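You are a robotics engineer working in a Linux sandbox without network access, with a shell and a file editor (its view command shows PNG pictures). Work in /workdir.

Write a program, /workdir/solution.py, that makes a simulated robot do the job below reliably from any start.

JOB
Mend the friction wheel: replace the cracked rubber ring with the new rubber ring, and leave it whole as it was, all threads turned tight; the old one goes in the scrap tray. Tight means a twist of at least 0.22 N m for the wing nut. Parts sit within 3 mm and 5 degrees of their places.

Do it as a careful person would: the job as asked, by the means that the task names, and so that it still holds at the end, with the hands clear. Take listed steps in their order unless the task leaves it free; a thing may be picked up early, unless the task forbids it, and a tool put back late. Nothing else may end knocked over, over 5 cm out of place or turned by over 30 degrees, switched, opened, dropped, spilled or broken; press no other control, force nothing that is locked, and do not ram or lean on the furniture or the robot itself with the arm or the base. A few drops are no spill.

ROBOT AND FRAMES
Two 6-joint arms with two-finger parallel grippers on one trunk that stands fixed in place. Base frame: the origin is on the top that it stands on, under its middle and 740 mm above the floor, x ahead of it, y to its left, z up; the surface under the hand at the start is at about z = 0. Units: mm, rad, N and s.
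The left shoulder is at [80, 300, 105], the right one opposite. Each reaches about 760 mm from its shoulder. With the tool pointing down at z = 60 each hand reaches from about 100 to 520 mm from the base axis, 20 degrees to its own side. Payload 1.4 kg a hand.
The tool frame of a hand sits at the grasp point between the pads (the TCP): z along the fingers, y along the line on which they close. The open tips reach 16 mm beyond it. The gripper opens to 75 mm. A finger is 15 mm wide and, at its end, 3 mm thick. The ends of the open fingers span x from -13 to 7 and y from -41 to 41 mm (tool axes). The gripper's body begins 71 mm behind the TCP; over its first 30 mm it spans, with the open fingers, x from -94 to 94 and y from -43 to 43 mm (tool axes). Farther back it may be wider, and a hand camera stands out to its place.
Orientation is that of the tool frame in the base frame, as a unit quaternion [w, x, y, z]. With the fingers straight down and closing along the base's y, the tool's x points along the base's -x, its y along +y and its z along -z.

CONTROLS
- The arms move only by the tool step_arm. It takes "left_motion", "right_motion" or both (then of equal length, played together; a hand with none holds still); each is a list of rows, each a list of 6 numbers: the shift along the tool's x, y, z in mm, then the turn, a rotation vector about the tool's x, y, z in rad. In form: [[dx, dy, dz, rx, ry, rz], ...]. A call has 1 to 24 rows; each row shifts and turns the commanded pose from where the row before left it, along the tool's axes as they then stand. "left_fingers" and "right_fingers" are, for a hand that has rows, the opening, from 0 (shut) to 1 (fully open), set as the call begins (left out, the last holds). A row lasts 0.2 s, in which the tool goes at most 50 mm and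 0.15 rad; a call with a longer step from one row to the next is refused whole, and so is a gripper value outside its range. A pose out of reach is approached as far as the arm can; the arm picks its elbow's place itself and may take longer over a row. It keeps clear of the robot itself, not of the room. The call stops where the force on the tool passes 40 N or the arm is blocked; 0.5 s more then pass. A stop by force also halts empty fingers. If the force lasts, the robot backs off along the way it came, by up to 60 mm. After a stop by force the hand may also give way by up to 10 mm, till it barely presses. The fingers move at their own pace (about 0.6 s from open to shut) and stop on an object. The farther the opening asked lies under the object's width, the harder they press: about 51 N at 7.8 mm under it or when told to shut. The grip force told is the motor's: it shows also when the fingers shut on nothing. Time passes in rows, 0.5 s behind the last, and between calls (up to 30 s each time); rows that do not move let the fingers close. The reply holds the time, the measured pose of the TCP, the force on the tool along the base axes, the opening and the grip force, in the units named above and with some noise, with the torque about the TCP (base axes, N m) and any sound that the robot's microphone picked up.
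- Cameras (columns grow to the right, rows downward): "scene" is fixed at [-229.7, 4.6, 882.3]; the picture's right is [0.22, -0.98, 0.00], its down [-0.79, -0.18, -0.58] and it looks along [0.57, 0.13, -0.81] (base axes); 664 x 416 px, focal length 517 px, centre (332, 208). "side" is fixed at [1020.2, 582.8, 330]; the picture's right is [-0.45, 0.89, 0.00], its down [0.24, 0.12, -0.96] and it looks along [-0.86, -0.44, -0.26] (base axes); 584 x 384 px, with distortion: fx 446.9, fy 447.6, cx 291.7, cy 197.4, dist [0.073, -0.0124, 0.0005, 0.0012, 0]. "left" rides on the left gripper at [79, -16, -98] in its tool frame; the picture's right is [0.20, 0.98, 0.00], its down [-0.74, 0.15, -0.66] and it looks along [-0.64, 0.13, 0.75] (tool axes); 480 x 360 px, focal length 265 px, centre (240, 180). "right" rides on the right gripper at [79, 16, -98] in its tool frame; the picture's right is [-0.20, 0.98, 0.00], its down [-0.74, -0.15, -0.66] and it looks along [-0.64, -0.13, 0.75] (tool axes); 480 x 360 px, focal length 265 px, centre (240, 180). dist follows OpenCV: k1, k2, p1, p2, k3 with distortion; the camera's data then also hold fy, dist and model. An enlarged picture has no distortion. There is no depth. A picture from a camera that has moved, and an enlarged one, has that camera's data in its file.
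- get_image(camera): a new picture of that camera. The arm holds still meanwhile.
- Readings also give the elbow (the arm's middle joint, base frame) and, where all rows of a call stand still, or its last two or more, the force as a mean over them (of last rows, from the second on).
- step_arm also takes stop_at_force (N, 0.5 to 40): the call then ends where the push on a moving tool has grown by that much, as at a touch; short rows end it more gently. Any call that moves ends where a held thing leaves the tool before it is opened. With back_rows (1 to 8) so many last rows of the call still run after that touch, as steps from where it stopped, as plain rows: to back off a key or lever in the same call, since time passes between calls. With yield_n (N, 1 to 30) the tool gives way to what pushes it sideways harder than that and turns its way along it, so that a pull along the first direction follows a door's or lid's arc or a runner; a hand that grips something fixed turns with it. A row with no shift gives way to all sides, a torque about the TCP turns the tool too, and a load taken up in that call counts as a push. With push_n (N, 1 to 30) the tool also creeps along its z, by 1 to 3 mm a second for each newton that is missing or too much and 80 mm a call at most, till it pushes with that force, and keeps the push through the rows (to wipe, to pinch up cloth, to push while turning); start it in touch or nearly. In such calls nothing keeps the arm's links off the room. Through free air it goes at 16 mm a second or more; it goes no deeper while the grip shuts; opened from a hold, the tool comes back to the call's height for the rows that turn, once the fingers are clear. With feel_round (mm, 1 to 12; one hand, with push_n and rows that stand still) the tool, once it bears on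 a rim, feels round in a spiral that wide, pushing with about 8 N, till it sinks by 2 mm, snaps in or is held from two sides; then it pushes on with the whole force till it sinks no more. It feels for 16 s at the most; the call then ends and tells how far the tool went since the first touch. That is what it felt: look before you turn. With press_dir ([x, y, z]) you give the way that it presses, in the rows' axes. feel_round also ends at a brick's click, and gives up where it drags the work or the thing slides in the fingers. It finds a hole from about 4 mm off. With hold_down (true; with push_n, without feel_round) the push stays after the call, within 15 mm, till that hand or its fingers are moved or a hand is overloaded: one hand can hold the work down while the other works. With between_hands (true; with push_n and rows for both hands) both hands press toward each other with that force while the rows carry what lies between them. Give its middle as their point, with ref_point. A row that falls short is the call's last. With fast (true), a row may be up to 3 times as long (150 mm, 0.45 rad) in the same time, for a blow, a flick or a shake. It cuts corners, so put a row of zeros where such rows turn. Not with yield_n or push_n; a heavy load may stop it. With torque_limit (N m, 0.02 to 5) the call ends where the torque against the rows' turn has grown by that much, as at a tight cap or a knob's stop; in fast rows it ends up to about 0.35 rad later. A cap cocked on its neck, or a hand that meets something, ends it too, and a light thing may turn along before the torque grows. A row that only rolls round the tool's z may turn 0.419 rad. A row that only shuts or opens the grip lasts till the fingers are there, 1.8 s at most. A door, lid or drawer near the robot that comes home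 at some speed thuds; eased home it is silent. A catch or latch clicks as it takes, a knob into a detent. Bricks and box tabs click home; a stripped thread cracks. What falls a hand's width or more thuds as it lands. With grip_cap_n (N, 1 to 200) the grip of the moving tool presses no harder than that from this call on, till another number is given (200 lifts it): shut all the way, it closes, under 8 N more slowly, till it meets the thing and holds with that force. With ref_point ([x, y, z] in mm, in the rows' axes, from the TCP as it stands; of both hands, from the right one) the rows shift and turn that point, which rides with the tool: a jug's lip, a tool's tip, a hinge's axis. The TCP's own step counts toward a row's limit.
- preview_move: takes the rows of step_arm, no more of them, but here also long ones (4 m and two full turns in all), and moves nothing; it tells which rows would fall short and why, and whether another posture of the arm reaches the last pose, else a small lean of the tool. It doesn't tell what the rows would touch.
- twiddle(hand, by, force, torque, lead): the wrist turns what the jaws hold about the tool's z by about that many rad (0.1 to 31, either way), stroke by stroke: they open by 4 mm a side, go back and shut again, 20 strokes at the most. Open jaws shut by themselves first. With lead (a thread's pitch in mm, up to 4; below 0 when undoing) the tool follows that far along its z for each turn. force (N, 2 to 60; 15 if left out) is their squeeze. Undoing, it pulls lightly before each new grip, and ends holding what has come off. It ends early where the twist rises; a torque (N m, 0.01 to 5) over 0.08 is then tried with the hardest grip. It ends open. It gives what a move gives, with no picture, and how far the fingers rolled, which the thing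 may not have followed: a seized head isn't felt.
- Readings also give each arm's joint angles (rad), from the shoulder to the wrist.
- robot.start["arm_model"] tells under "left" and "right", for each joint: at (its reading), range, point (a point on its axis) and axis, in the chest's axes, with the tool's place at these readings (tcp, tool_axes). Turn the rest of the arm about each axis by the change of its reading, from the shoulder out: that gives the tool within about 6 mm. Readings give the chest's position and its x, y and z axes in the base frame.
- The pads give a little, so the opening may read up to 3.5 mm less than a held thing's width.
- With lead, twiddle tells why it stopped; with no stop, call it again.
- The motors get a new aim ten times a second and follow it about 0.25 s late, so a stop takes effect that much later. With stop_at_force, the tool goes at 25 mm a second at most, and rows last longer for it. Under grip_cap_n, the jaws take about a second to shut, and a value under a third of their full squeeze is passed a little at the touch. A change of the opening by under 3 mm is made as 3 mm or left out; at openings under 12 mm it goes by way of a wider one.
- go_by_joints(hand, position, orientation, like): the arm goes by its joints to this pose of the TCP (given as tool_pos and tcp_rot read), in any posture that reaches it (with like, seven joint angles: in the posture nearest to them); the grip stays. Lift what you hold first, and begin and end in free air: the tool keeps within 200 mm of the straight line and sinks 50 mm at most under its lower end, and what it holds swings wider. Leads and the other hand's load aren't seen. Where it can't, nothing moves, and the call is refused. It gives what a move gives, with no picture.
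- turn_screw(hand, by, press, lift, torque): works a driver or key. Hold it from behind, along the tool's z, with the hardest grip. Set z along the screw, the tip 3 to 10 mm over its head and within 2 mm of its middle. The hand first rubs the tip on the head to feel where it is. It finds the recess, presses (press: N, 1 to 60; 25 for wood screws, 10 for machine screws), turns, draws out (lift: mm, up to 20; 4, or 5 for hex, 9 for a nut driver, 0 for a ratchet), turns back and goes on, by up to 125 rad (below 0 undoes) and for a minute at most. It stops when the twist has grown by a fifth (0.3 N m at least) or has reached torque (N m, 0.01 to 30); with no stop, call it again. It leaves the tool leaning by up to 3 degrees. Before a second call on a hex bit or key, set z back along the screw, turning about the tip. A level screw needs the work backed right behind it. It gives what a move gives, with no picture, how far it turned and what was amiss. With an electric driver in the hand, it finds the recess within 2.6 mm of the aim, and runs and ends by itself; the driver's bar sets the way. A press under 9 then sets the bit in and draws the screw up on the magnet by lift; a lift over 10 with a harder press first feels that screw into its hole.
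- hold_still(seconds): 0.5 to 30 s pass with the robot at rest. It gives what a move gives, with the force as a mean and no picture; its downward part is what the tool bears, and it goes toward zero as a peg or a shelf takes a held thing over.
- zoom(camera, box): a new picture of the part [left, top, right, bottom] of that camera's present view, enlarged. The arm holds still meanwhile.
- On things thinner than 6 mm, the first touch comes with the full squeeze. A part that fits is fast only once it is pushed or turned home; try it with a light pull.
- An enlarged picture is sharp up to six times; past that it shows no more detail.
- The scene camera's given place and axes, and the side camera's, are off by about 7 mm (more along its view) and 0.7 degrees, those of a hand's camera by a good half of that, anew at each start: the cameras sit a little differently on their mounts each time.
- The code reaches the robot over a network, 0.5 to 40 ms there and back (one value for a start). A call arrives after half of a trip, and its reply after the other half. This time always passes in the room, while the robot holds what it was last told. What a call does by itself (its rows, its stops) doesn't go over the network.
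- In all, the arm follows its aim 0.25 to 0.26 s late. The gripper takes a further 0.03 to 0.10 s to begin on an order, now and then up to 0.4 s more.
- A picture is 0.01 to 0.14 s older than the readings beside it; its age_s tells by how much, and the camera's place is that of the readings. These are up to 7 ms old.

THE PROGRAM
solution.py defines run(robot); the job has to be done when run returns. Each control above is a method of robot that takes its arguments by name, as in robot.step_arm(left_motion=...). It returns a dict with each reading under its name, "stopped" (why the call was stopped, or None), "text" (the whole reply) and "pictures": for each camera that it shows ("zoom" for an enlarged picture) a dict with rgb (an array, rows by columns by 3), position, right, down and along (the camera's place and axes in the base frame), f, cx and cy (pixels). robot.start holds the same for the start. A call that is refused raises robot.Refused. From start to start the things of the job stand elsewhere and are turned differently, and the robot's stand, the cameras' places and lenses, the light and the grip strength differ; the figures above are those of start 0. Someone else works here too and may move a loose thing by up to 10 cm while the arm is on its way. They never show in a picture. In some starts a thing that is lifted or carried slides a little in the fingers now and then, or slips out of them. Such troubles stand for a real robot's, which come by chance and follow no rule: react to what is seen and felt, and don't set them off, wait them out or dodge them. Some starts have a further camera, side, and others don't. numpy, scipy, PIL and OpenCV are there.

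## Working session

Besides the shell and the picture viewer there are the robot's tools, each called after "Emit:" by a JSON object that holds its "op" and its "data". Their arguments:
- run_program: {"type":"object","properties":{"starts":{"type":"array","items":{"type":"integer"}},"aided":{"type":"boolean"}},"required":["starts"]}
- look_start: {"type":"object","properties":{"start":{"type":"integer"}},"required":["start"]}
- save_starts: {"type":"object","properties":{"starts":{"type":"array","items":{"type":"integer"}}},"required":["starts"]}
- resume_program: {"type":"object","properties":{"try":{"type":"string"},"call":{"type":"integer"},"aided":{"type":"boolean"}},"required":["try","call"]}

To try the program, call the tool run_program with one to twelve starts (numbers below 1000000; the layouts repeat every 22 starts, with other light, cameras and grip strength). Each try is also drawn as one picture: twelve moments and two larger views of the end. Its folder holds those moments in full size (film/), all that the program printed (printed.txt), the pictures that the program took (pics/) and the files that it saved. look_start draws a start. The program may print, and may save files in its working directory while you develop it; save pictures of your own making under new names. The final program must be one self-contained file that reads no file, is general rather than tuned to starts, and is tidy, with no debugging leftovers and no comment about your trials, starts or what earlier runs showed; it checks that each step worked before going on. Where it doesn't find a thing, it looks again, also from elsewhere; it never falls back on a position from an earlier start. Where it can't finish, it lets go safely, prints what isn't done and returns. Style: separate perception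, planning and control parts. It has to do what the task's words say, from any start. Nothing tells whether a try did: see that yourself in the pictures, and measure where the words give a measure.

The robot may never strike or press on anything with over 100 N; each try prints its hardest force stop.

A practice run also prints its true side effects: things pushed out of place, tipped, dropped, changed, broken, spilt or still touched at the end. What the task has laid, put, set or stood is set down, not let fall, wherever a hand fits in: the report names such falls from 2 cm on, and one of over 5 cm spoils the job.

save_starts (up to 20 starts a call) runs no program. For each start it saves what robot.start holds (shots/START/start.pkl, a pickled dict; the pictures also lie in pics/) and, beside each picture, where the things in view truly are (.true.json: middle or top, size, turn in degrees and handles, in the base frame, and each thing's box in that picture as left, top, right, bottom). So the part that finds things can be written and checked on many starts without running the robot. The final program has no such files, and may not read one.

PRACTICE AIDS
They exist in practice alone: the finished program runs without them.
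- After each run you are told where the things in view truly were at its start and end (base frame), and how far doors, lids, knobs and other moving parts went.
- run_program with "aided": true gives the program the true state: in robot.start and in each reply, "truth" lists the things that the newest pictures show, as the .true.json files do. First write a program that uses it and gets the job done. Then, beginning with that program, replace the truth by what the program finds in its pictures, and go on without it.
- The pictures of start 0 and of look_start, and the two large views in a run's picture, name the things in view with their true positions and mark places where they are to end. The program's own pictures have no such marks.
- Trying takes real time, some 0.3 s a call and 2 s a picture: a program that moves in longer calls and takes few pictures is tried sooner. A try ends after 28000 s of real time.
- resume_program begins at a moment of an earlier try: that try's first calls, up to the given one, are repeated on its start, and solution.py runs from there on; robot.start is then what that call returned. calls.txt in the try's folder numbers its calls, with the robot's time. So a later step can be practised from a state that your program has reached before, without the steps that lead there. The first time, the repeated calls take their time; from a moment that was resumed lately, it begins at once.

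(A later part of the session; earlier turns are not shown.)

```bash
cd /workdir; cat runs/016_start0/out.txt | cut -c1-400; echo; cat runs/016_start21/out.txt | cut -c1-200
```

```text
[0 0s] ===== find the wheel (ck 16)
[4 6s] camera [12 12 12 12  9 12 11 10] [12 12 12 12 12 12 12 12] [ 78.2 -17.5 -99.6]
[6 8s] locate wheel 0.61 [338.3  71.8   3.9] yaw 108 tilt 6.1 [([332, 92, 56], -135.0, 0)]
[8 10s] wheel [333.1  70.4   0.1] yaw 107 tilt 5.6
[10 13s] wheel [337.5  74.9   1.2] yaw 108 tilt 5.1
[12 16s] wheel [338.9  77.2   3.6] yaw 108 tilt 4.7
[14 20s] wheel [335.4  66.3   6.3] yaw 108 tilt 6.3
[16 22s] wheel [329.8  69.1   1.6] yaw 108 tilt 5.6
[18 25s] wheel [329.2  72.    4. ] yaw 108 tilt 4.9
[18 25s] offsets [ 0.1 -0.5  1.9  3.3  0.7 -3.1] [312.5  94.9   0. ] 104.64606098598257 rms [1.2 1.1 1.  0.3 1.  1.1]
[18 25s] ===== find the new ring and the tray (ck 15)
[20 32s] locate tray 0.74 [422.7 335.8   0. ] yaw 32 tilt 0.0 [([446, 331, 15], -147.0, 0)]
[29 44s] TEXT ['left hand out of reach, approached as far as the arm can: row 12 (row 12: the arm would meet the other arm; short by 28.0 mm and 0.035 rad)'] 74.9
[29 44s] MISSED the arm was held up: out of reach
[31 49s] locate tray 0.81 [420.7 333.5   0. ] yaw 31 tilt 0.0 [([446, 331, 15], -147.0, 0)]
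[40 61s] TEXT ['left hand out of reach, approached as far as the arm can: row 11 (row 11: the arm would meet the other arm; short by 4.0 mm and 0.0 rad)'] 74.9
[40 61s] MISSED the arm was held up: out of reach
[42 66s] locate tray 0.81 [420.9 333.8   0. ] yaw 32 tilt 0.0 [([446, 331, 15], -147.0, 0)]
[51 78s] TEXT ['left hand out of reach, approached as far as the arm can: row 12 (row 12: the arm would meet the other arm; short by 27.0 mm and 0.035 rad)'] 74.9
[51 78s] MISSED the arm was held up: out of reach
[53 83s] locate tray 0.82 [423.8 334.6   0. ] yaw 33 tilt 0.0 [([446, 331, 15], -147.0, 0)]
[62 95s] TEXT ['left hand out of reach, approached as far as the arm can: row 12 (row 12: the arm would meet the other arm; short by 28.0 mm and 0.035 rad)'] 74.9
[62 95s] MISSED the arm was held up: out of reach
[64 100s] locate tray 0.81 [421.2 333.9   0. ] yaw 32 tilt 0.0 [([446, 331, 15], -147.0, 0)]
[73 112s] TEXT ['left hand out of reach, approached as far as the arm can: row 12 (row 12: the arm would meet the other arm; short by 28.0 mm and 0.035 rad)'] 74.9
[73 112s] MISSED the arm was held up: out of reach
[73 112s] FAILED the arm was held up: out of reach
[79 124s] real 186.84634017944336

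[0 0s] ===== find the wheel (ck 16)
[4 6s] camera [12 12 12 12 12  9 10 11] [12 12 12 12 12 12 12 12] [ 74.7  16.7 -93. ]
[6 8s] locate wheel 0.53 [ 367.9 -136.    -0.7] yaw 77 tilt 1.7 [([368, -127, 56], -45.0, 0)]
[8 10s] wheel [ 368.  -135.1   -0.3] yaw 77 tilt 2.1
[10 12s] wheel [ 369.  -134.5    0.2] yaw 77 tilt 2.1
[12 15s] wheel [ 369.3 -134.6   -1. ] yaw 77 tilt 2.4
[14 19s] wheel [ 370.3 -136.6   -3.1] yaw 76 tilt 1.9
[16 22s] wheel [ 367.  -135.9   -1.8] yaw 77 tilt 2.4
[18 25s] wheel [ 365.7 -135.6   -3.8] yaw 76 tilt 3.0
[18 25s] offsets [-0.7 -0.5  0.2 -2.1 -1.2  1.4] [ 377.5 -128.4   -0. ] 74.78550560595832 rms [0.5 1.2 1.  0.4 0.7 0.8]
[18 25s] ===== find the new ring and the tray (ck 15)
[20 31s] locate tray 0.83 [271.9  88.1   0. ] yaw 55 tilt 0.0 [([260, 81, 15], -35.0, 0)]
[30 48s] locate new ring 0.62 [ 565.4 -381.1    0.6] yaw -0 tilt 0.7 [([558, -378, 8], 67.0, 0)]
[30 48s] ===== take off nut 1 (ck 14)
[32 52s] stud [94 48 25 27  0 26] [95 48 48 32  0 32] [0.3 0.5 1.5]
[33 52s] wings 135.0
[35 55s] wings 135.0
[39 64s]   ~stroke 49.2  o 13.3 F [0.4 1.  1.6] T -0.09 p [ 0.5 -0.9  2.4] h 109 ([379, -84, 59], 121.0, 0)
[41 71s]   ~stroke 49.8  o 14.1 F [-0.9 -0.3 -5.3] T -0.03 p [-0.9 -0.5  3.4] h 89 ([379, -84, 60], -60.0, 0)
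[43 77s]   ~stroke 50.4  o 14.3 F [-1.6 -2.  -4.7] T -0.02 p [-0.1 -1.7  3. ] h 90 ([379, -84, 60], 119.0, 0)
[45 84s]   ~stroke 51.0  o 13.9 F [-0.1 -0.7 -3.9] T -0.04 p [-0.  -1.8  3.5] h 89 ([379, -84, 61], -64.0, 0)
[47 90s]   ~stroke 51.7  o 15.0 F [-1.7 -2.1 -6.9] T -0.07 p [ 0.4 -2.7 -0.4] h 90 ([379, -84, 62], 112.0, 0)
[49 97s]   ~stroke 52.3  o 13.8 F [-1.2 -1.8 -3.7] T -0.09 p [ 0.2 -2.   1.4] h 89 ([379, -84, 62], -79.0, 0)
[51 104s]   ~stroke 52.9  o 13.8 F [ 0.7 -0.1 -3.8] T 0.0 p [-0.3 -0.9  1.6] h 89 ([379, -84, 63], 102.0, 0)
[53 110s]   ~stroke 53.5  o 13.4 F [ 0.7 -3.6 -2.8] T 0.0 p [-0.4 -1.4  2.4] h 89 ([379, -84, 63], -79.0, 0)
[55 117s]   ~stroke 54.2  o 13.6 F [ 1.6 -1.1 -2.6] T -0.01 p [-0.4 -0.9  2.5] h 89 ([379, -84, 64], 102.0, 0)
[57 123s]   ~stroke 54.8  o 12.9 F [-1.  -1.5 -3.7] T 0.01 p [-0.5 -1.   4. ] h 90 ([379, -84, 65], -77.0, 0)
[59 130s]   ~stroke 55.4  o 13.8 F [ 0.9 -1.  -1.4] T -0.05 p [-0.4 -1.6  2. ] h 90 ([379, -84, 65], 102.0, 0)
[61 137s]   ~stroke 56.0  o 14.3 F [-0.8 -0.6 -3.2] T -0.03 p [-0.6 -1.1  0.1] h 89 ([379, -84, 66], -79.0, 0)
[63 143s]   ~stroke 56.7  o 13.3 F [-2.6 -1.5 -1.9] T 0.0 p [ 0.1 -2.5  5.2] h 90 ([379, -84, 69], 102.0, 1)
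[63 143s] off at 56.7  o 13.3 F [-2.6 -1.5 -1.9] T 0.0 p [389.6 -86.9  82.3] h 90 ([379, -84, 69], 102.0, 1)
[65 144s] refit [-1.   0.4 -0.  -0.   1.6 -0. ]
[73 154s] park nut 1 gap 3.4  o 13.3 F [0.7 1.  6.7] T -0.01 p [251.3 -89.3  22.5] h -0 ([242, -88, 10], 27.0, 2)
[77 158s] locate nut 1 [250.6 -89.8   4.5] yaw 27 tilt 0.0 ([242, -88, 10], 27.0, 0)
[77 158s] ===== take off nut 2 (ck 13)
[80 162s] stud [122  46  30   0  27   5] [124  48  40   0  32   6] [-0.8  0.  -0.5]
[81 162s] wings 135.0
[83 165s] wings 135.0
[88 175s]   ~stroke 49.1  o 13.8 F [2.1 0.5 5.1] T -0.09 p [ 1.4 -0.5  1.6] h 110 ([324, -139, 59], 119.0, 0)
[90 181s]   ~stroke 49.8  o 14.3 F [ 0.9 -1.5 -6.8] T -0.05 p [-0.  -1.1  0.6] h 89 ([324, -139, 60], -81.0, 0)
[92 188s]   ~stroke 50.4  o 13.8 F [ 2.7 -1.5 -6. ] T 0.0 p [-0.1 -0.5  2.2] h 89 ([324, -139, 60], 100.0, 0)
[94 195s]   ~stroke 51.0  o 14.3 F [ 1.7 -0.8 -4.4] T 0.01 p [ 1.  -1.9  0.5] h 89 ([324, -139, 61], -81.0, 0)
[96 201s]   ~stroke 51.6  o 13.8 F [ 0.6 -0.1 -5.3] T -0.06 p [-0.6  0.6  2.3] h 89 ([324, -139, 61], 100.0, 0)
[98 208s]   ~stroke 52.3  o 13.9 F [ 1.3 -1.5 -5.8] T -0.05 p [ 0.5 -1.5  1.3] h 90 ([324, -139, 62], -82.0, 0)
[100 214s]   ~stroke 52.9  o 13.8 F [ 1.  -2.  -6.8] T -0.05 p [-0.2 -1.   2.2] h 89 ([324, -139, 63], 99.0, 0)
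[102 221s]   ~stroke 53.5  o 0.0 F [ 0.  -0.3  0.1] T 0.0 p [0.9 2.2 7.6] h 90 ([324, -139, 63], 129.0, 0)
[102 221s] MISSED the fingers found no nut on the stud
[105 226s] stud [119  31  24   0   3   3] [121  38  33   0  32   6] [ 0.1  0.  -0.3]
[106 226s] wings 138.0
[108 229s] wings 132.0
[113 239s]   ~stroke 49.2  o 15.5 F [-1.1 -0.7  1.5] T -0.06 p [ 0.3 -0.8  0.9] h 109 ([324, -139, 63], -40.0, 0)
[115 246s]   ~stroke 49.8  o 14.5 F [ 0.3  0.  -6.2] T -0.04 p [-1.8  1.4  1.7] h 89 ([324, -139, 64], -41.0, 0)
[117 253s]   ~stroke 50.4  o 24.0 F [-5.3 -2.3 -5.8] T -0.01 p [-7.2  1.   2. ] h 88 ([324, -139, 64], 9.0, 0)
[119 259s]   ~stroke 51.0  o 0.0 F [ 0.5  1.9 -0.6] T -0.01 p [-1.2 11.5 -2. ] h 89 ([324, -139, 63], -56.0, 0)
[119 259s] MISSED the fingers found no nut on the stud
[122 264s] stud [116  42  28   0   2   0] [118  48  44   0  32   0] [-0.1 -1.2 -0.5]
[123 264s] wings 165.0
[125 267s] wings 162.0
[129 275s]   ~stroke 49.0  o 15.5 F [2.4 1.5 2.7] T -0.06 p [-0.4  0.7  1.1] h 110 ([324, -139, 64], 140.0, 0)
[131 282s]   ~stroke 49.7  o 23.5 F [-5.5 -2.3 -6. ] T 0.01 p [-6.  1.  3.] h 88 ([324, -139, 64], -178.0, 0)
[133 288s]   ~stroke 50.3  o 0.0 F [-0.4  0.2 -3.1] T -0.03 p [11.1 10.   4. ] h 90 ([324, -139, 64], 87.0, 0)
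[133 288s] MISSED the fingers found no nut on the stud
[136 294s] stud [119  31  23   0   2   8] [122  36  32   0  32  10] [ 0.2 -0.9 -0.3]
[137 294s] wings 117.0
[139 297s] wings 105.00000000000001
[144 308s]   ~stroke 49.2  o 15.5 F [0.9 2.4 3.8] T -0.08 p [0.3 0.1 0.3] h 109 ([324, -139, 65], -42.0, 0)
[146 315s]   ~stroke 49.9  o 2.0 F [-2.   1.3 -3.8] T -0.08 p [-6.4 10.1  0.1] h 88 ([324, -139, 65], -60.0, 0)
[146 315s] MISSED the fingers found no nut on the stud
[149 320s] stud [127  42  39   0   3   0] [129  48  48   0  32   0] [ 0.4 -1.2 -0.6]
[150 320s] wings 135.0
[152 323s] wings 119.99999999999999
[160 336s]   ~stroke 49.2  o 15.5 F [2.5 3.2 2. ] T -0.04 p [-1.8  2.1 -0.1] h 109 ([324, -139, 65], 140.0, 0)
[162 342s]   ~stroke 49.8  o 23.6 F [-3.9 -2.1 -4.2] T 0.01 p [-6.6  1.6  3. ] h 88 ([324, -139, 66], -175.0, 0)
[164 349s]   ~stroke 50.4  o 0.0 F [0.7 2.1 4.2] T -0.05 p [-1.6  1.9 13.2] h 90 ([324, -139, 65], 138.0, 0)
[164 349s] MISSED the fingers found no nut on the stud
[164 349s] FAILED the fingers found no nut on the stud
[171 363s] real 592.2539517879486
```

```bash
cd /workdir; cat > dev/lg.py <<'EOF'
import sys,pickle,numpy as np
from scipy.spatial.transform import Rotation as R
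np.set_printoptions(precision=1,suppress=True,linewidth=220)
L=pickle.load(open(f'/workdir/runs/{sys.argv[1]}/log.pkl','rb'))
side=sys.argv[4] if len(sys.argv)>4 else 'left'
for i in range(int(sys.argv[2]),min(len(L),int(sys.argv[3])+1)):
    c,a,r=L[i]
    if side+'_tool_pos' not in r: print(i,c);continue
    w,x,y,z=r[side+'_tcp_rot'];M=R.from_quat([x,y,z,w]).as_matrix()
    rows=a.get(side+'_motion',[])
    p=np.array(r[side+'_tool_pos'])
    nuts=[t for t in r.get('truth',[]) if t['name']=='wing nut']
    n=min(nuts,key=lambda t:np.linalg.norm(np.array(t['centre'])-p)) if nuts else None
    print(i,c[:8],len(rows),{k:v for k,v in a.items() if 'motion' not in k and k not in('camera','box')},'t%.1f'%r['t'],p,'h%.0f'%np.degrees(np.arctan2(-M[0,1],M[1,1])),'o',r[side+'_opening'],'F',r[side+'_contact_force'],'T',r[side+'_wrist_torque'][2],(r.get('stopped') or '')[:40],n and (n['centre'],n['yaw'],n['tilt']))
EOF
python dev/lg.py 016_start21 84 120 right; echo; python dev/lg.py 016_start14 312 327; grep -v '  ~' runs/016_start4/out.txt | cut -c1-200 | head -50
```

```text
84 step_arm 2 {} t166.0 [ 324.9 -143.9   88.7] h-43 o 30.3 F [-0.3, 0.2, 0.0] T 0.02  ([324.0, -139.0, 59.0], -45.0, 0)
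85 step_arm 4 {} t167.4 [ 324.7 -143.2   69.6] h-43 o 30.3 F [-0.6, -0.3, 0.6] T 0.0  ([324.0, -139.0, 59.0], -45.0, 0)
86 step_arm 1 {} t168.1 [ 324.  -144.1   65.4] h-43 o 30.3 F [-1.7, -0.4, 0.5] T -0.01  ([324.0, -139.0, 59.0], -45.0, 0)
87 step_arm 24 {'fast': True, 'right_fingers': 0.0} t173.7 [ 329.2 -144.1   68.8] h126 o 13.8 F [0.2, 1.7, 3.2] T -0.07  ([324.0, -139.0, 59.0], 104.0, 0)
88 step_arm 2 {'fast': True, 'right_fingers': 0.0} t174.7 [ 329.4 -143.9   68.5] h142 o 13.8 F [2.1, 0.5, 5.1] T -0.09  ([324.0, -139.0, 59.0], 119.0, 0)
89 step_arm 14 {'fast': True, 'right_fingers': 0.4} t178.2 [ 324.8 -143.1   65.3] h-57 o 29.8 F [0.5, -0.1, 1.1] T -0.01  ([324.0, -139.0, 59.0], 106.0, 0)
90 step_arm 12 {'fast': True, 'right_fingers': 0.0} t181.4 [ 328.2 -144.8   68.8] h121 o 14.3 F [0.9, -1.5, -6.8] T -0.05  ([324.0, -139.0, 60.0], -81.0, 0)
91 step_arm 13 {'fast': True, 'right_fingers': 0.4} t184.8 [ 324.3 -145.4   66.5] h-58 o 30.3 F [0.1, -0.3, 0.3] T -0.02  ([324.0, -139.0, 60.0], -92.0, 0)
92 step_arm 12 {'fast': True, 'right_fingers': 0.0} t188.0 [ 328.1 -144.2   71. ] h122 o 13.8 F [2.7, -1.5, -6.0] T 0.0  ([324.0, -139.0, 60.0], 100.0, 0)
93 step_arm 13 {'fast': True, 'right_fingers': 0.4} t191.4 [ 324.1 -142.2   66.8] h-58 o 29.8 F [0.4, -0.4, -0.1] T 0.0  ([324.0, -139.0, 60.0], 96.0, 0)
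94 step_arm 12 {'fast': True, 'right_fingers': 0.0} t194.6 [ 329.2 -145.5   69.9] h121 o 14.3 F [1.7, -0.8, -4.4] T 0.01  ([324.0, -139.0, 61.0], -81.0, 0)
95 step_arm 13 {'fast': True, 'right_fingers': 0.4} t198.0 [ 325.1 -143.7   68.1] h-58 o 30.3 F [0.9, 0.4, 0.6] T 0.03  ([324.0, -139.0, 61.0], -93.0, 0)
96 step_arm 12 {'fast': True, 'right_fingers': 0.0} t201.2 [ 327.6 -143.1   72.3] h121 o 13.8 F [0.6, -0.1, -5.3] T -0.06  ([324.0, -139.0, 61.0], 100.0, 0)
97 step_arm 13 {'fast': True, 'right_fingers': 0.4} t204.8 [ 324.2 -143.4   68. ] h-58 o 29.8 F [0.1, -0.3, 0.2] T -0.04  ([324.0, -139.0, 61.0], 90.0, 0)
98 step_arm 12 {'fast': True, 'right_fingers': 0.0} t207.9 [ 328.7 -145.1   72. ] h122 o 13.9 F [1.3, -1.5, -5.8] T -0.05  ([324.0, -139.0, 62.0], -82.0, 0)
99 step_arm 13 {'fast': True, 'right_fingers': 0.4} t211.3 [ 324.4 -143.6   69.9] h-58 o 29.9 F [1.2, 0.3, 0.2] T 0.0  ([324.0, -139.0, 62.0], -96.0, 0)
100 step_arm 12 {'fast': True, 'right_fingers': 0.0} t214.5 [ 328.  -144.7   73.4] h121 o 13.8 F [1.0, -2.0, -6.8] T -0.05  ([324.0, -139.0, 63.0], 99.0, 0)
101 step_arm 13 {'fast': True, 'right_fingers': 0.4} t217.9 [ 337.1 -141.    77. ] h-58 o 29.1 F [2.7, 0.8, 4.2] T 0.03  ([324.0, -139.0, 63.0], 70.0, 0)
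102 step_arm 12 {'fast': True, 'right_fingers': 0.0} t221.1 [ 329.1 -141.5   79.4] h122 o 0.0 F [0.0, -0.3, 0.1] T 0.0  ([324.0, -139.0, 63.0], 129.0, 0)
103 step_arm 3 {} t222.3 [ 322.2 -146.8   92.2] h122 o 0.0 F [-0.4, -0.1, -0.7] T 0.02  ([324.0, -139.0, 63.0], 133.0, 0)
104 step_arm 17 {'right_fingers': 0.4} t226.3 [ 324.4 -144.    97.8] h32 o 29.9 F [0.2, 0.4, -0.5] T -0.01  ([324.0, -139.0, 63.0], 133.0, 0)
105 zoom
106 zoom
107 step_arm 12 {} t229.4 [ 324.3 -143.4   87.4] h-40 o 29.9 F [0.0, 0.2, 0.8] T 0.03  ([324.0, -139.0, 63.0], 133.0, 0)
108 zoom
109 step_arm 2 {} t230.4 [ 325.6 -143.6   89.1] h-46 o 29.9 F [0.3, 0.8, 0.9] T -0.01  ([324.0, -139.0, 63.0], 133.0, 0)
110 step_arm 4 {} t231.8 [ 325.2 -143.3   68.5] h-46 o 29.9 F [-0.7, -0.4, 0.0] T 0.01  ([324.0, -139.0, 63.0], 133.0, 0)
111 step_arm 1 {} t232.5 [ 325.5 -143.    66.1] h-46 o 29.9 F [0.5, 0.0, 0.2] T 0.01  ([324.0, -139.0, 63.0], 133.0, 0)
112 step_arm 24 {'fast': True, 'right_fingers': 0.0} t238.1 [ 329.2 -144.2   68.6] h125 o 15.5 F [-1.6, -1.9, 1.7] T 0.01  ([324.0, -139.0, 63.0], -56.0, 0)
113 step_arm 2 {'fast': True, 'right_fingers': 0.0} t239.2 [ 329.2 -144.2   68.1] h142 o 15.5 F [-1.1, -0.7, 1.5] T -0.06  ([324.0, -139.0, 63.0], -40.0, 0)
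114 step_arm 14 {'fast': True, 'right_fingers': 0.4} t242.8 [ 326.  -143.6   66.7] h-58 o 30.4 F [-1.8, -0.2, 0.1] T 0.05  ([324.0, -139.0, 63.0], -180.0, 0)
115 step_arm 12 {'fast': True, 'right_fingers': 0.0} t246.0 [ 327.4 -142.3   70. ] h122 o 14.5 F [0.3, 0.0, -6.2] T -0.04  ([324.0, -139.0, 64.0], -41.0, 0)
116 step_arm 13 {'fast': True, 'right_fingers': 0.4} t249.7 [ 329.2 -145.6   67.7] h-58 o 30.4 F [0.7, -0.3, 0.0] T 0.03  ([324.0, -139.0, 63.0], -164.0, 0)
117 step_arm 12 {'fast': True, 'right_fingers': 0.0} t252.8 [ 322.1 -142.8   71.1] h121 o 24.0 F [-5.3, -2.3, -5.8] T -0.01  ([324.0, -139.0, 64.0], 9.0, 0)
118 step_arm 13 {'fast': True, 'right_fingers': 0.4} t256.2 [ 341.9 -139.2   78.1] h-58 o 29.8 F [3.2, -0.3, 9.3] T -0.01  ([324.0, -139.0, 63.0], -74.0, 0)
119 step_arm 12 {'fast': True, 'right_fingers': 0.0} t259.4 [ 327.9 -132.3   67.2] h123 o 0.0 F [0.5, 1.9, -0.6] T -0.01  ([324.0, -139.0, 63.0], -56.0, 0)
120 step_arm 3 {} t260.6 [ 323.  -137.1   87.1] h123 o 0.0 F [1.7, 0.7, -0.2] T 0.01  ([324.0, -139.0, 64.0], -39.0, 0)

312 step_arm 1 {} t530.1 [324.9 131.4  75. ] h80 o 15.3 F [1.1, 1.3, 8.8] T -0.01  ([321.0, 135.0, 66.0], 77.0, 0)
313 step_arm 24 {} t535.6 [318.9 130.   76.3] h-111 o 15.3 F [0.3, 0.1, 7.8] T 0.07  ([321.0, 135.0, 65.0], -113.0, 0)
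314 step_arm 1 {} t536.4 [318.4 129.3  76.2] h-120 o 15.3 F [0.2, 0.1, 5.1] T 0.04  ([321.0, 135.0, 65.0], -121.0, 0)
315 step_arm 2 {} t537.3 [318.5 130.4  77.1] h-120 o 15.3 F [-0.5, 1.2, -5.4] T -0.03  ([321.0, 135.0, 65.0], -121.0, 0)
316 step_arm 13 {'fast': True, 'left_fingers': 0.4} t540.7 [325.3 131.   73. ] h59 o 30.2 F [-0.3, -0.7, 0.3] T -0.04  ([321.0, 135.0, 65.0], -115.0, 0)
317 step_arm 13 {'fast': True, 'torque_limit': 0.22, 'left_fingers': 0.0} t544.1 [319.7 130.7  75.8] h-119 o 15.0 F [1.4, -2.6, 1.0] T 0.06  ([321.0, 135.0, 65.0], 69.0, 0)
318 step_arm 13 {'fast': True, 'left_fingers': 0.4} t547.5 [326.  129.5  75.2] h60 o 30.0 F [-0.2, -0.3, 0.8] T -0.01  ([321.0, 135.0, 65.0], 69.0, 0)
319 step_arm 13 {'fast': True, 'torque_limit': 0.22, 'left_fingers': 0.0} t550.9 [319.4 130.5  78.4] h-120 o 13.7 F [1.8, -1.4, 2.7] T 0.08  ([321.0, 135.0, 64.0], -102.0, 0)
320 step_arm 13 {'fast': True, 'left_fingers': 0.4} t554.3 [326.4 130.9  74.5] h60 o 29.7 F [0.4, -0.6, 0.2] T -0.03  ([321.0, 135.0, 64.0], -101.0, 0)
321 step_arm 13 {'fast': True, 'torque_limit': 0.22, 'left_fingers': 0.0} t557.7 [318.8 129.   76.5] h-120 o 14.1 F [2.6, -2.5, 4.3] T 0.07  ([321.0, 135.0, 63.0], 78.0, 0)
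322 step_arm 13 {'fast': True, 'left_fingers': 0.4} t561.1 [326.1 130.   74.6] h60 o 30.1 F [-0.5, 0.3, -0.1] T 0.02  ([321.0, 135.0, 63.0], 79.0, 0)
323 step_arm 13 {'fast': True, 'torque_limit': 0.22, 'left_fingers': 0.0} t564.5 [318.9 129.8  76.6] h-120 o 13.9 F [-0.9, 0.4, 2.1] T 0.07  ([321.0, 135.0, 63.0], -102.0, 0)
324 step_arm 13 {'fast': True, 'left_fingers': 0.4} t567.9 [325.2 131.1  73.9] h60 o 29.8 F [-0.2, -0.4, 0.0] T -0.02  ([321.0, 135.0, 63.0], -97.0, 0)
325 step_arm 13 {'fast': True, 'torque_limit': 0.22, 'left_fingers': 0.0} t571.3 [319.2 129.9  76.2] h-120 o 13.9 F [2.0, -1.0, 6.0] T 0.03  ([321.0, 135.0, 62.0], 78.0, 0)
326 step_arm 13 {'fast': True, 'left_fingers': 0.4} t574.7 [336.5 127.   81.2] h60 o 29.5 F [2.2, -0.3, 4.1] T -0.02  ([321.0, 135.0, 62.0], 110.0, 0)
327 step_arm 13 {'fast': True, 'torque_limit': 0.22, 'left_fingers': 0.0} t578.1 [318.7 126.7  82.3] h-120 o 0.0 F [0.9, -2.4, 8.3] T 0.06  ([321.0, 135.0, 62.0], 43.0, 0)
[0 0s] ===== find the wheel (ck 16)
[4 6s] camera [12 12  6 12  8 12  8 11] [12 12 12 12 12 12 12 12] [ 77.4 -17.6 -95.9]
[6 8s] locate wheel 0.49 [436.1 205.2  -1.9] yaw 104 tilt 3.1 [([438, 198, 56], -135.0, 0)]
[8 10s] wheel [436.9 205.4  -1.9] yaw 104 tilt 3.0
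[10 13s] wheel [435.2 205.3  -3.3] yaw 105 tilt 3.6
[12 15s] wheel [433.2 204.7  -5.2] yaw 104 tilt 4.0
[14 20s] wheel [437.1 204.4  -5.2] yaw 105 tilt 2.7
[16 22s] wheel [437.6 204.   -1.4] yaw 104 tilt 2.6
[18 25s] wheel [437.3 203.7  -2.6] yaw 104 tilt 2.6
[18 25s] offsets [-1.  -0.8  0.3 -2.1 -1.7  0. ] [447.5 200.3   0.9] 105.0190802917357 rms [0.5 0.8 0.9 0.7 0.5 1.2]
[18 25s] ===== find the new ring and the tray (ck 15)
[20 32s] locate tray 1.00 [681.4 455.1   0. ] yaw 30 tilt 0.0 [([661, 441, 15], -151.0, 0)]
[30 44s] locate new ring 0.60 [210.1  59.6   1.4] yaw -0 tilt 0.6 [([200, 57, 8], -154.0, 0)]
[30 44s] ===== take off nut 1 (ck 14)
[32 48s] stud [135  46  38  25  12  18] [137  48  48  32  32  32] [-0.   0.3 -0.1]
[33 48s] wings 48.00000000000001
[35 50s] wings 45.0
[63 138s] off at 56.2  o 13.9 F [-0.3 -0.5 -1. ] T 0.01 p [433.9 243.7  79.8] h 90 ([426, 242, 70], -120.0, 0)
[65 139s] refit [-1.7 -0.6  2.3 -0.   3.  -0. ]
[75 150s] park nut 1 gap 2.8  o 13.9 F [-0.4  0.2  5. ] T 0.01 p [405.8 325.7  19.6] h 0 ([399, 324, 10], 163.0, 3)
[79 155s] locate nut 1 [406.3 325.1   1.6] yaw 162 tilt 0.0 ([399, 324, 10], 163.0, 0)
[79 155s] ===== take off nut 2 (ck 13)
[82 159s] stud [131  30  13  14  26   0] [131  30  28  24  32   0] [-0.2  0.4  0.8]
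[83 159s] wings 45.0
[85 162s] wings 45.0
[113 250s] off at 56.2  o 13.9 F [-1.2  0.4 -1.8] T 0.01 p [414.9 168.1  80.9] h 90 ([406, 166, 71], -132.0, 0)
[115 251s] refit [-1.9 -0.6  2.4 -0.   2.9  0. ]
[117 257s] TEXT ['stopped in row 21 (left hand): the held thing left the tool; the commanded pose is now the measured one'] 0.0
[117 257s] MISSED a part slipped out of the fingers
[120 260s] stud [131  33  14  21   1   0] [131  33  30  24  32   0] [-0.3  1.3  0.3]
[121 260s] wings 177.0
[123 262s] wings 18.0
[148 340s] TEXT ['stopped in row 5 (left hand): the held thing left the tool; the commanded pose is now the measured one'] 0.0
[148 340s] MISSED the fingers found no nut on the stud
[151 344s] stud [129  31  14  21   1   0] [130  31  30  24  32   0] [-0.3  1.   0.4]
[152 344s] wings 177.0
[154 345s] wings 12.000000000000002
[181 431s] TEXT ['stops so far: 1, the hardest at 40 N', 'stopped in row 10 (left hand): the force on the tool passed its limit at 40 N (the readings are from after the stop); the commanded pose is no
[181 431s] MISSED the fingers found no nut on the stud
[182 432s] TEXT ['stops so far: 1, the hardest at 40 N'] 0.0
[183 434s] TEXT ['stops so far: 1, the hardest at 40 N'] 30.0
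[184 434s] stud [131  30   8  20   1   0] [132  30  29  24  32   0] [-0.5  0.1  0.4]
[185 434s] wings 174.0
[186 435s] TEXT ['stops so far: 1, the hardest at 40 N'] 30.0
[187 435s] wings 6.000000000000001
[188 436s] TEXT ['stops so far: 1, the hardest at 40 N'] 30.0
[189 438s] TEXT ['stops so far: 1, the hardest at 40 N'] 30.0
[190 439s] TEXT ['stops so far: 1, the hardest at 40 N'] 30.0
[191 442s] TEXT ['stops so far: 1, the hardest at 40 N'] 7.3
[192 446s] TEXT ['stops so far: 1, the hardest at 40 N'] 30.4
```

```bash
cd /workdir; python dev/lg.py 016_start4 112 121; python - <<'EOF'
import pickle,numpy as np
np.set_printoptions(precision=2,suppress=True,linewidth=220)
L=pickle.load(open('runs/016_start4/log.pkl','rb'))
print(np.array(L[116][1]['left_motion']));print(L[116][2]['text']);print(np.array(L[117][1]['left_motion']));print(L[117][2]['text'])
EOF
cat runs/016_start4/printed.txt; ls runs/016_start4
```

```text
112 step_arm 13 {'fast': True, 'left_fingers': 0.4} t247.1 [408.6 170.8  73.3] h-111 o 29.7 F [0.5, 0.2, 1.2] T -0.01  ([407.0, 166.0, 65.0], 43.0, 0)
113 step_arm 12 {'fast': True, 'left_fingers': 0.0} t250.3 [406.3 168.8  77.1] h68 o 13.9 F [-1.2, 0.4, -1.8] T 0.01  ([406.0, 166.0, 71.0], -132.0, 0)
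114 step_arm 2 {} t251.3 [406.6 168.7  90.9] h68 o 13.9 F [-0.1, -1.7, 0.2] T -0.01  ([407.0, 166.0, 85.0], -132.0, 0)
115 zoom
116 step_arm 2 {} t252.4 [406.8 169.2  95.5] h68 o 13.9 F [-2.1, 0.3, -2.7] T 0.04  ([407.0, 166.0, 89.0], -132.0, 0)
117 step_arm 21 {} t257.1 [334.8 128.7  39.8] h-33 o 0.0 F [1.0, -0.1, -0.4] T 0.02 stopped in row 21 (left hand): the held  ([334.0, 119.0, 10.0], 125.0, 0)
118 step_arm 5 {} t258.7 [335.8 128.6  94.8] h-33 o 0.0 F [0.5, -0.4, -0.1] T -0.04  ([334.0, 119.0, 10.0], 125.0, 0)
119 step_arm 6 {'left_fingers': 0.4} t260.4 [407.6 169.5  99.8] h-21 o 30.0 F [-0.6, 1.0, 0.7] T 0.03  ([482.0, 186.0, 59.0], -135.0, 0)
120 zoom
121 zoom
[[-0.09  0.14 -3.18  0.    0.    0.  ]
 [ 0.    0.    0.    0.    0.    0.  ]]
t: 252.4
left_tool_pos: [406.8, 169.2, 95.5]
left_tcp_rot: [-0.005, -0.561, 0.827, 0.032]
left_contact_force: [-2.1, 0.3, -2.7]
left_wrist_torque: [0.01, -0.05, 0.04]
left_opening: 13.9
left_finger_force: 55.8
left_joint angles: [0.258, 0.45, 0.0, 1.384, 1.361, 1.606, 1.45]
left_elbow: [190.9, 265.0, 342.9]
right_tool_pos: [258.1, -300.2, 260.4]
right_tcp_rot: [0.296, 0.002, 0.955, 0.0]
right_contact_force: [0.1, -0.3, -0.7]
right_wrist_torque: [-0.02, 0.01, 0.01]
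right_opening: 74.9
right_finger_force: 0.1
right_joint angles: [-0.002, -0.501, 0.0, 1.689, 1.351, 1.571, 0.002]
right_elbow: [-47.1, -300.1, 336.9]
left joints allow a turn about the tool's z of: [3.665, -0.524]
chest position: [0.0, 0.0, 104.9]
chest axes: [[1.0, 0.0, 0.0], [0.0, 1.0, 0.0], [0.0, 0.0, 1.0]]
[[ 4.24  3.45 -0.16  0.   -0.    0.12]
 [ 4.63  2.93 -0.19  0.   -0.    0.12]
 [ 4.95  2.38 -0.21  0.   -0.    0.12]
 [ 5.2   1.78 -0.24  0.   -0.    0.12]
 [ 5.38  1.16 -0.27  0.   -0.    0.12]
 [ 5.49  0.53 -0.29  0.   -0.    0.12]
 [ 5.53 -0.12 -0.31  0.   -0.    0.12]
 [ 5.48 -0.76 -0.33  0.   -0.    0.12]
 [ 5.36 -1.4  -0.34  0.   -0.    0.12]
 [ 5.17 -2.02 -0.35  0.   -0.    0.12]
 [ 4.91 -2.62 -0.35  0.   -0.    0.12]
 [ 4.57 -3.18 -0.35  0.   -0.    0.12]
 [ 4.17 -3.7  -0.35  0.   -0.    0.12]
 [ 3.71 -4.16 -0.33  0.01 -0.    0.12]
 [ 3.2  -4.58 -0.31  0.01 -0.    0.12]
 [ 0.    0.    0.    0.    0.    0.  ]
 [ 0.25 -0.47 16.33  0.    0.    0.  ]
 [ 0.25 -0.47 16.33  0.    0.    0.  ]
 [ 0.26 -0.47 16.34  0.    0.    0.  ]
 [ 0.26 -0.47 16.34  0.    0.    0.  ]
 [ 0.    0.    0.    0.    0.    0.  ]]
t: 257.1
left_tool_pos: [334.8, 128.7, 39.8]
left_tcp_rot: [0.013, 0.28, 0.96, 0.013]
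left_contact_force: [1.0, -0.1, -0.4]
left_wrist_torque: [0.01, 0.01, 0.02]
left_opening: 0.0
left_finger_force: 42.9
left_joint angles: [0.574, 0.391, 0.0, 1.695, 1.038, 1.604, 0.005]
left_elbow: [161.0, 234.8, 349.0]
right_tool_pos: [258.2, -300.2, 260.4]
right_tcp_rot: [0.296, 0.002, 0.955, 0.0]
right_contact_force: [0.6, 0.6, 0.3]
right_wrist_torque: [0.0, 0.0, 0.02]
right_opening: 74.9
right_finger_force: 0.2
right_joint angles: [-0.002, -0.501, 0.0, 1.689, 1.351, 1.571, 0.002]
right_elbow: [-47.1, -300.1, 336.9]
left joints allow a turn about the tool's z of: [2.094, -2.094]
chest position: [0.0, 0.0, 104.9]
chest axes: [[1.0, 0.0, 0.0], [0.0, 1.0, 0.0], [0.0, 0.0, 1.0]]
stopped in row 21 (left hand): the held thing left the tool; the commanded pose is now the measured one
Stopped, as the fingers found no nut on the stud. Not done: take off nut 2; take off nut 3; take off the clamp plate; lay the cracked ring in the scrap tray; seat the new ring; put the clamp plate back; screw nut 1 back on; screw nut 2 back on; screw nut 3 back on; check that nut 1 is tight; check that nut 2 is tight; check that nut 3 is tight; check the mended wheel.
calls.txt
ck_13.pkl
ck_14.pkl
ck_15.pkl
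ck_16.pkl
film
film.png
log.pkl
notes.pkl
out.txt
pics
printed.txt
solution.py
```

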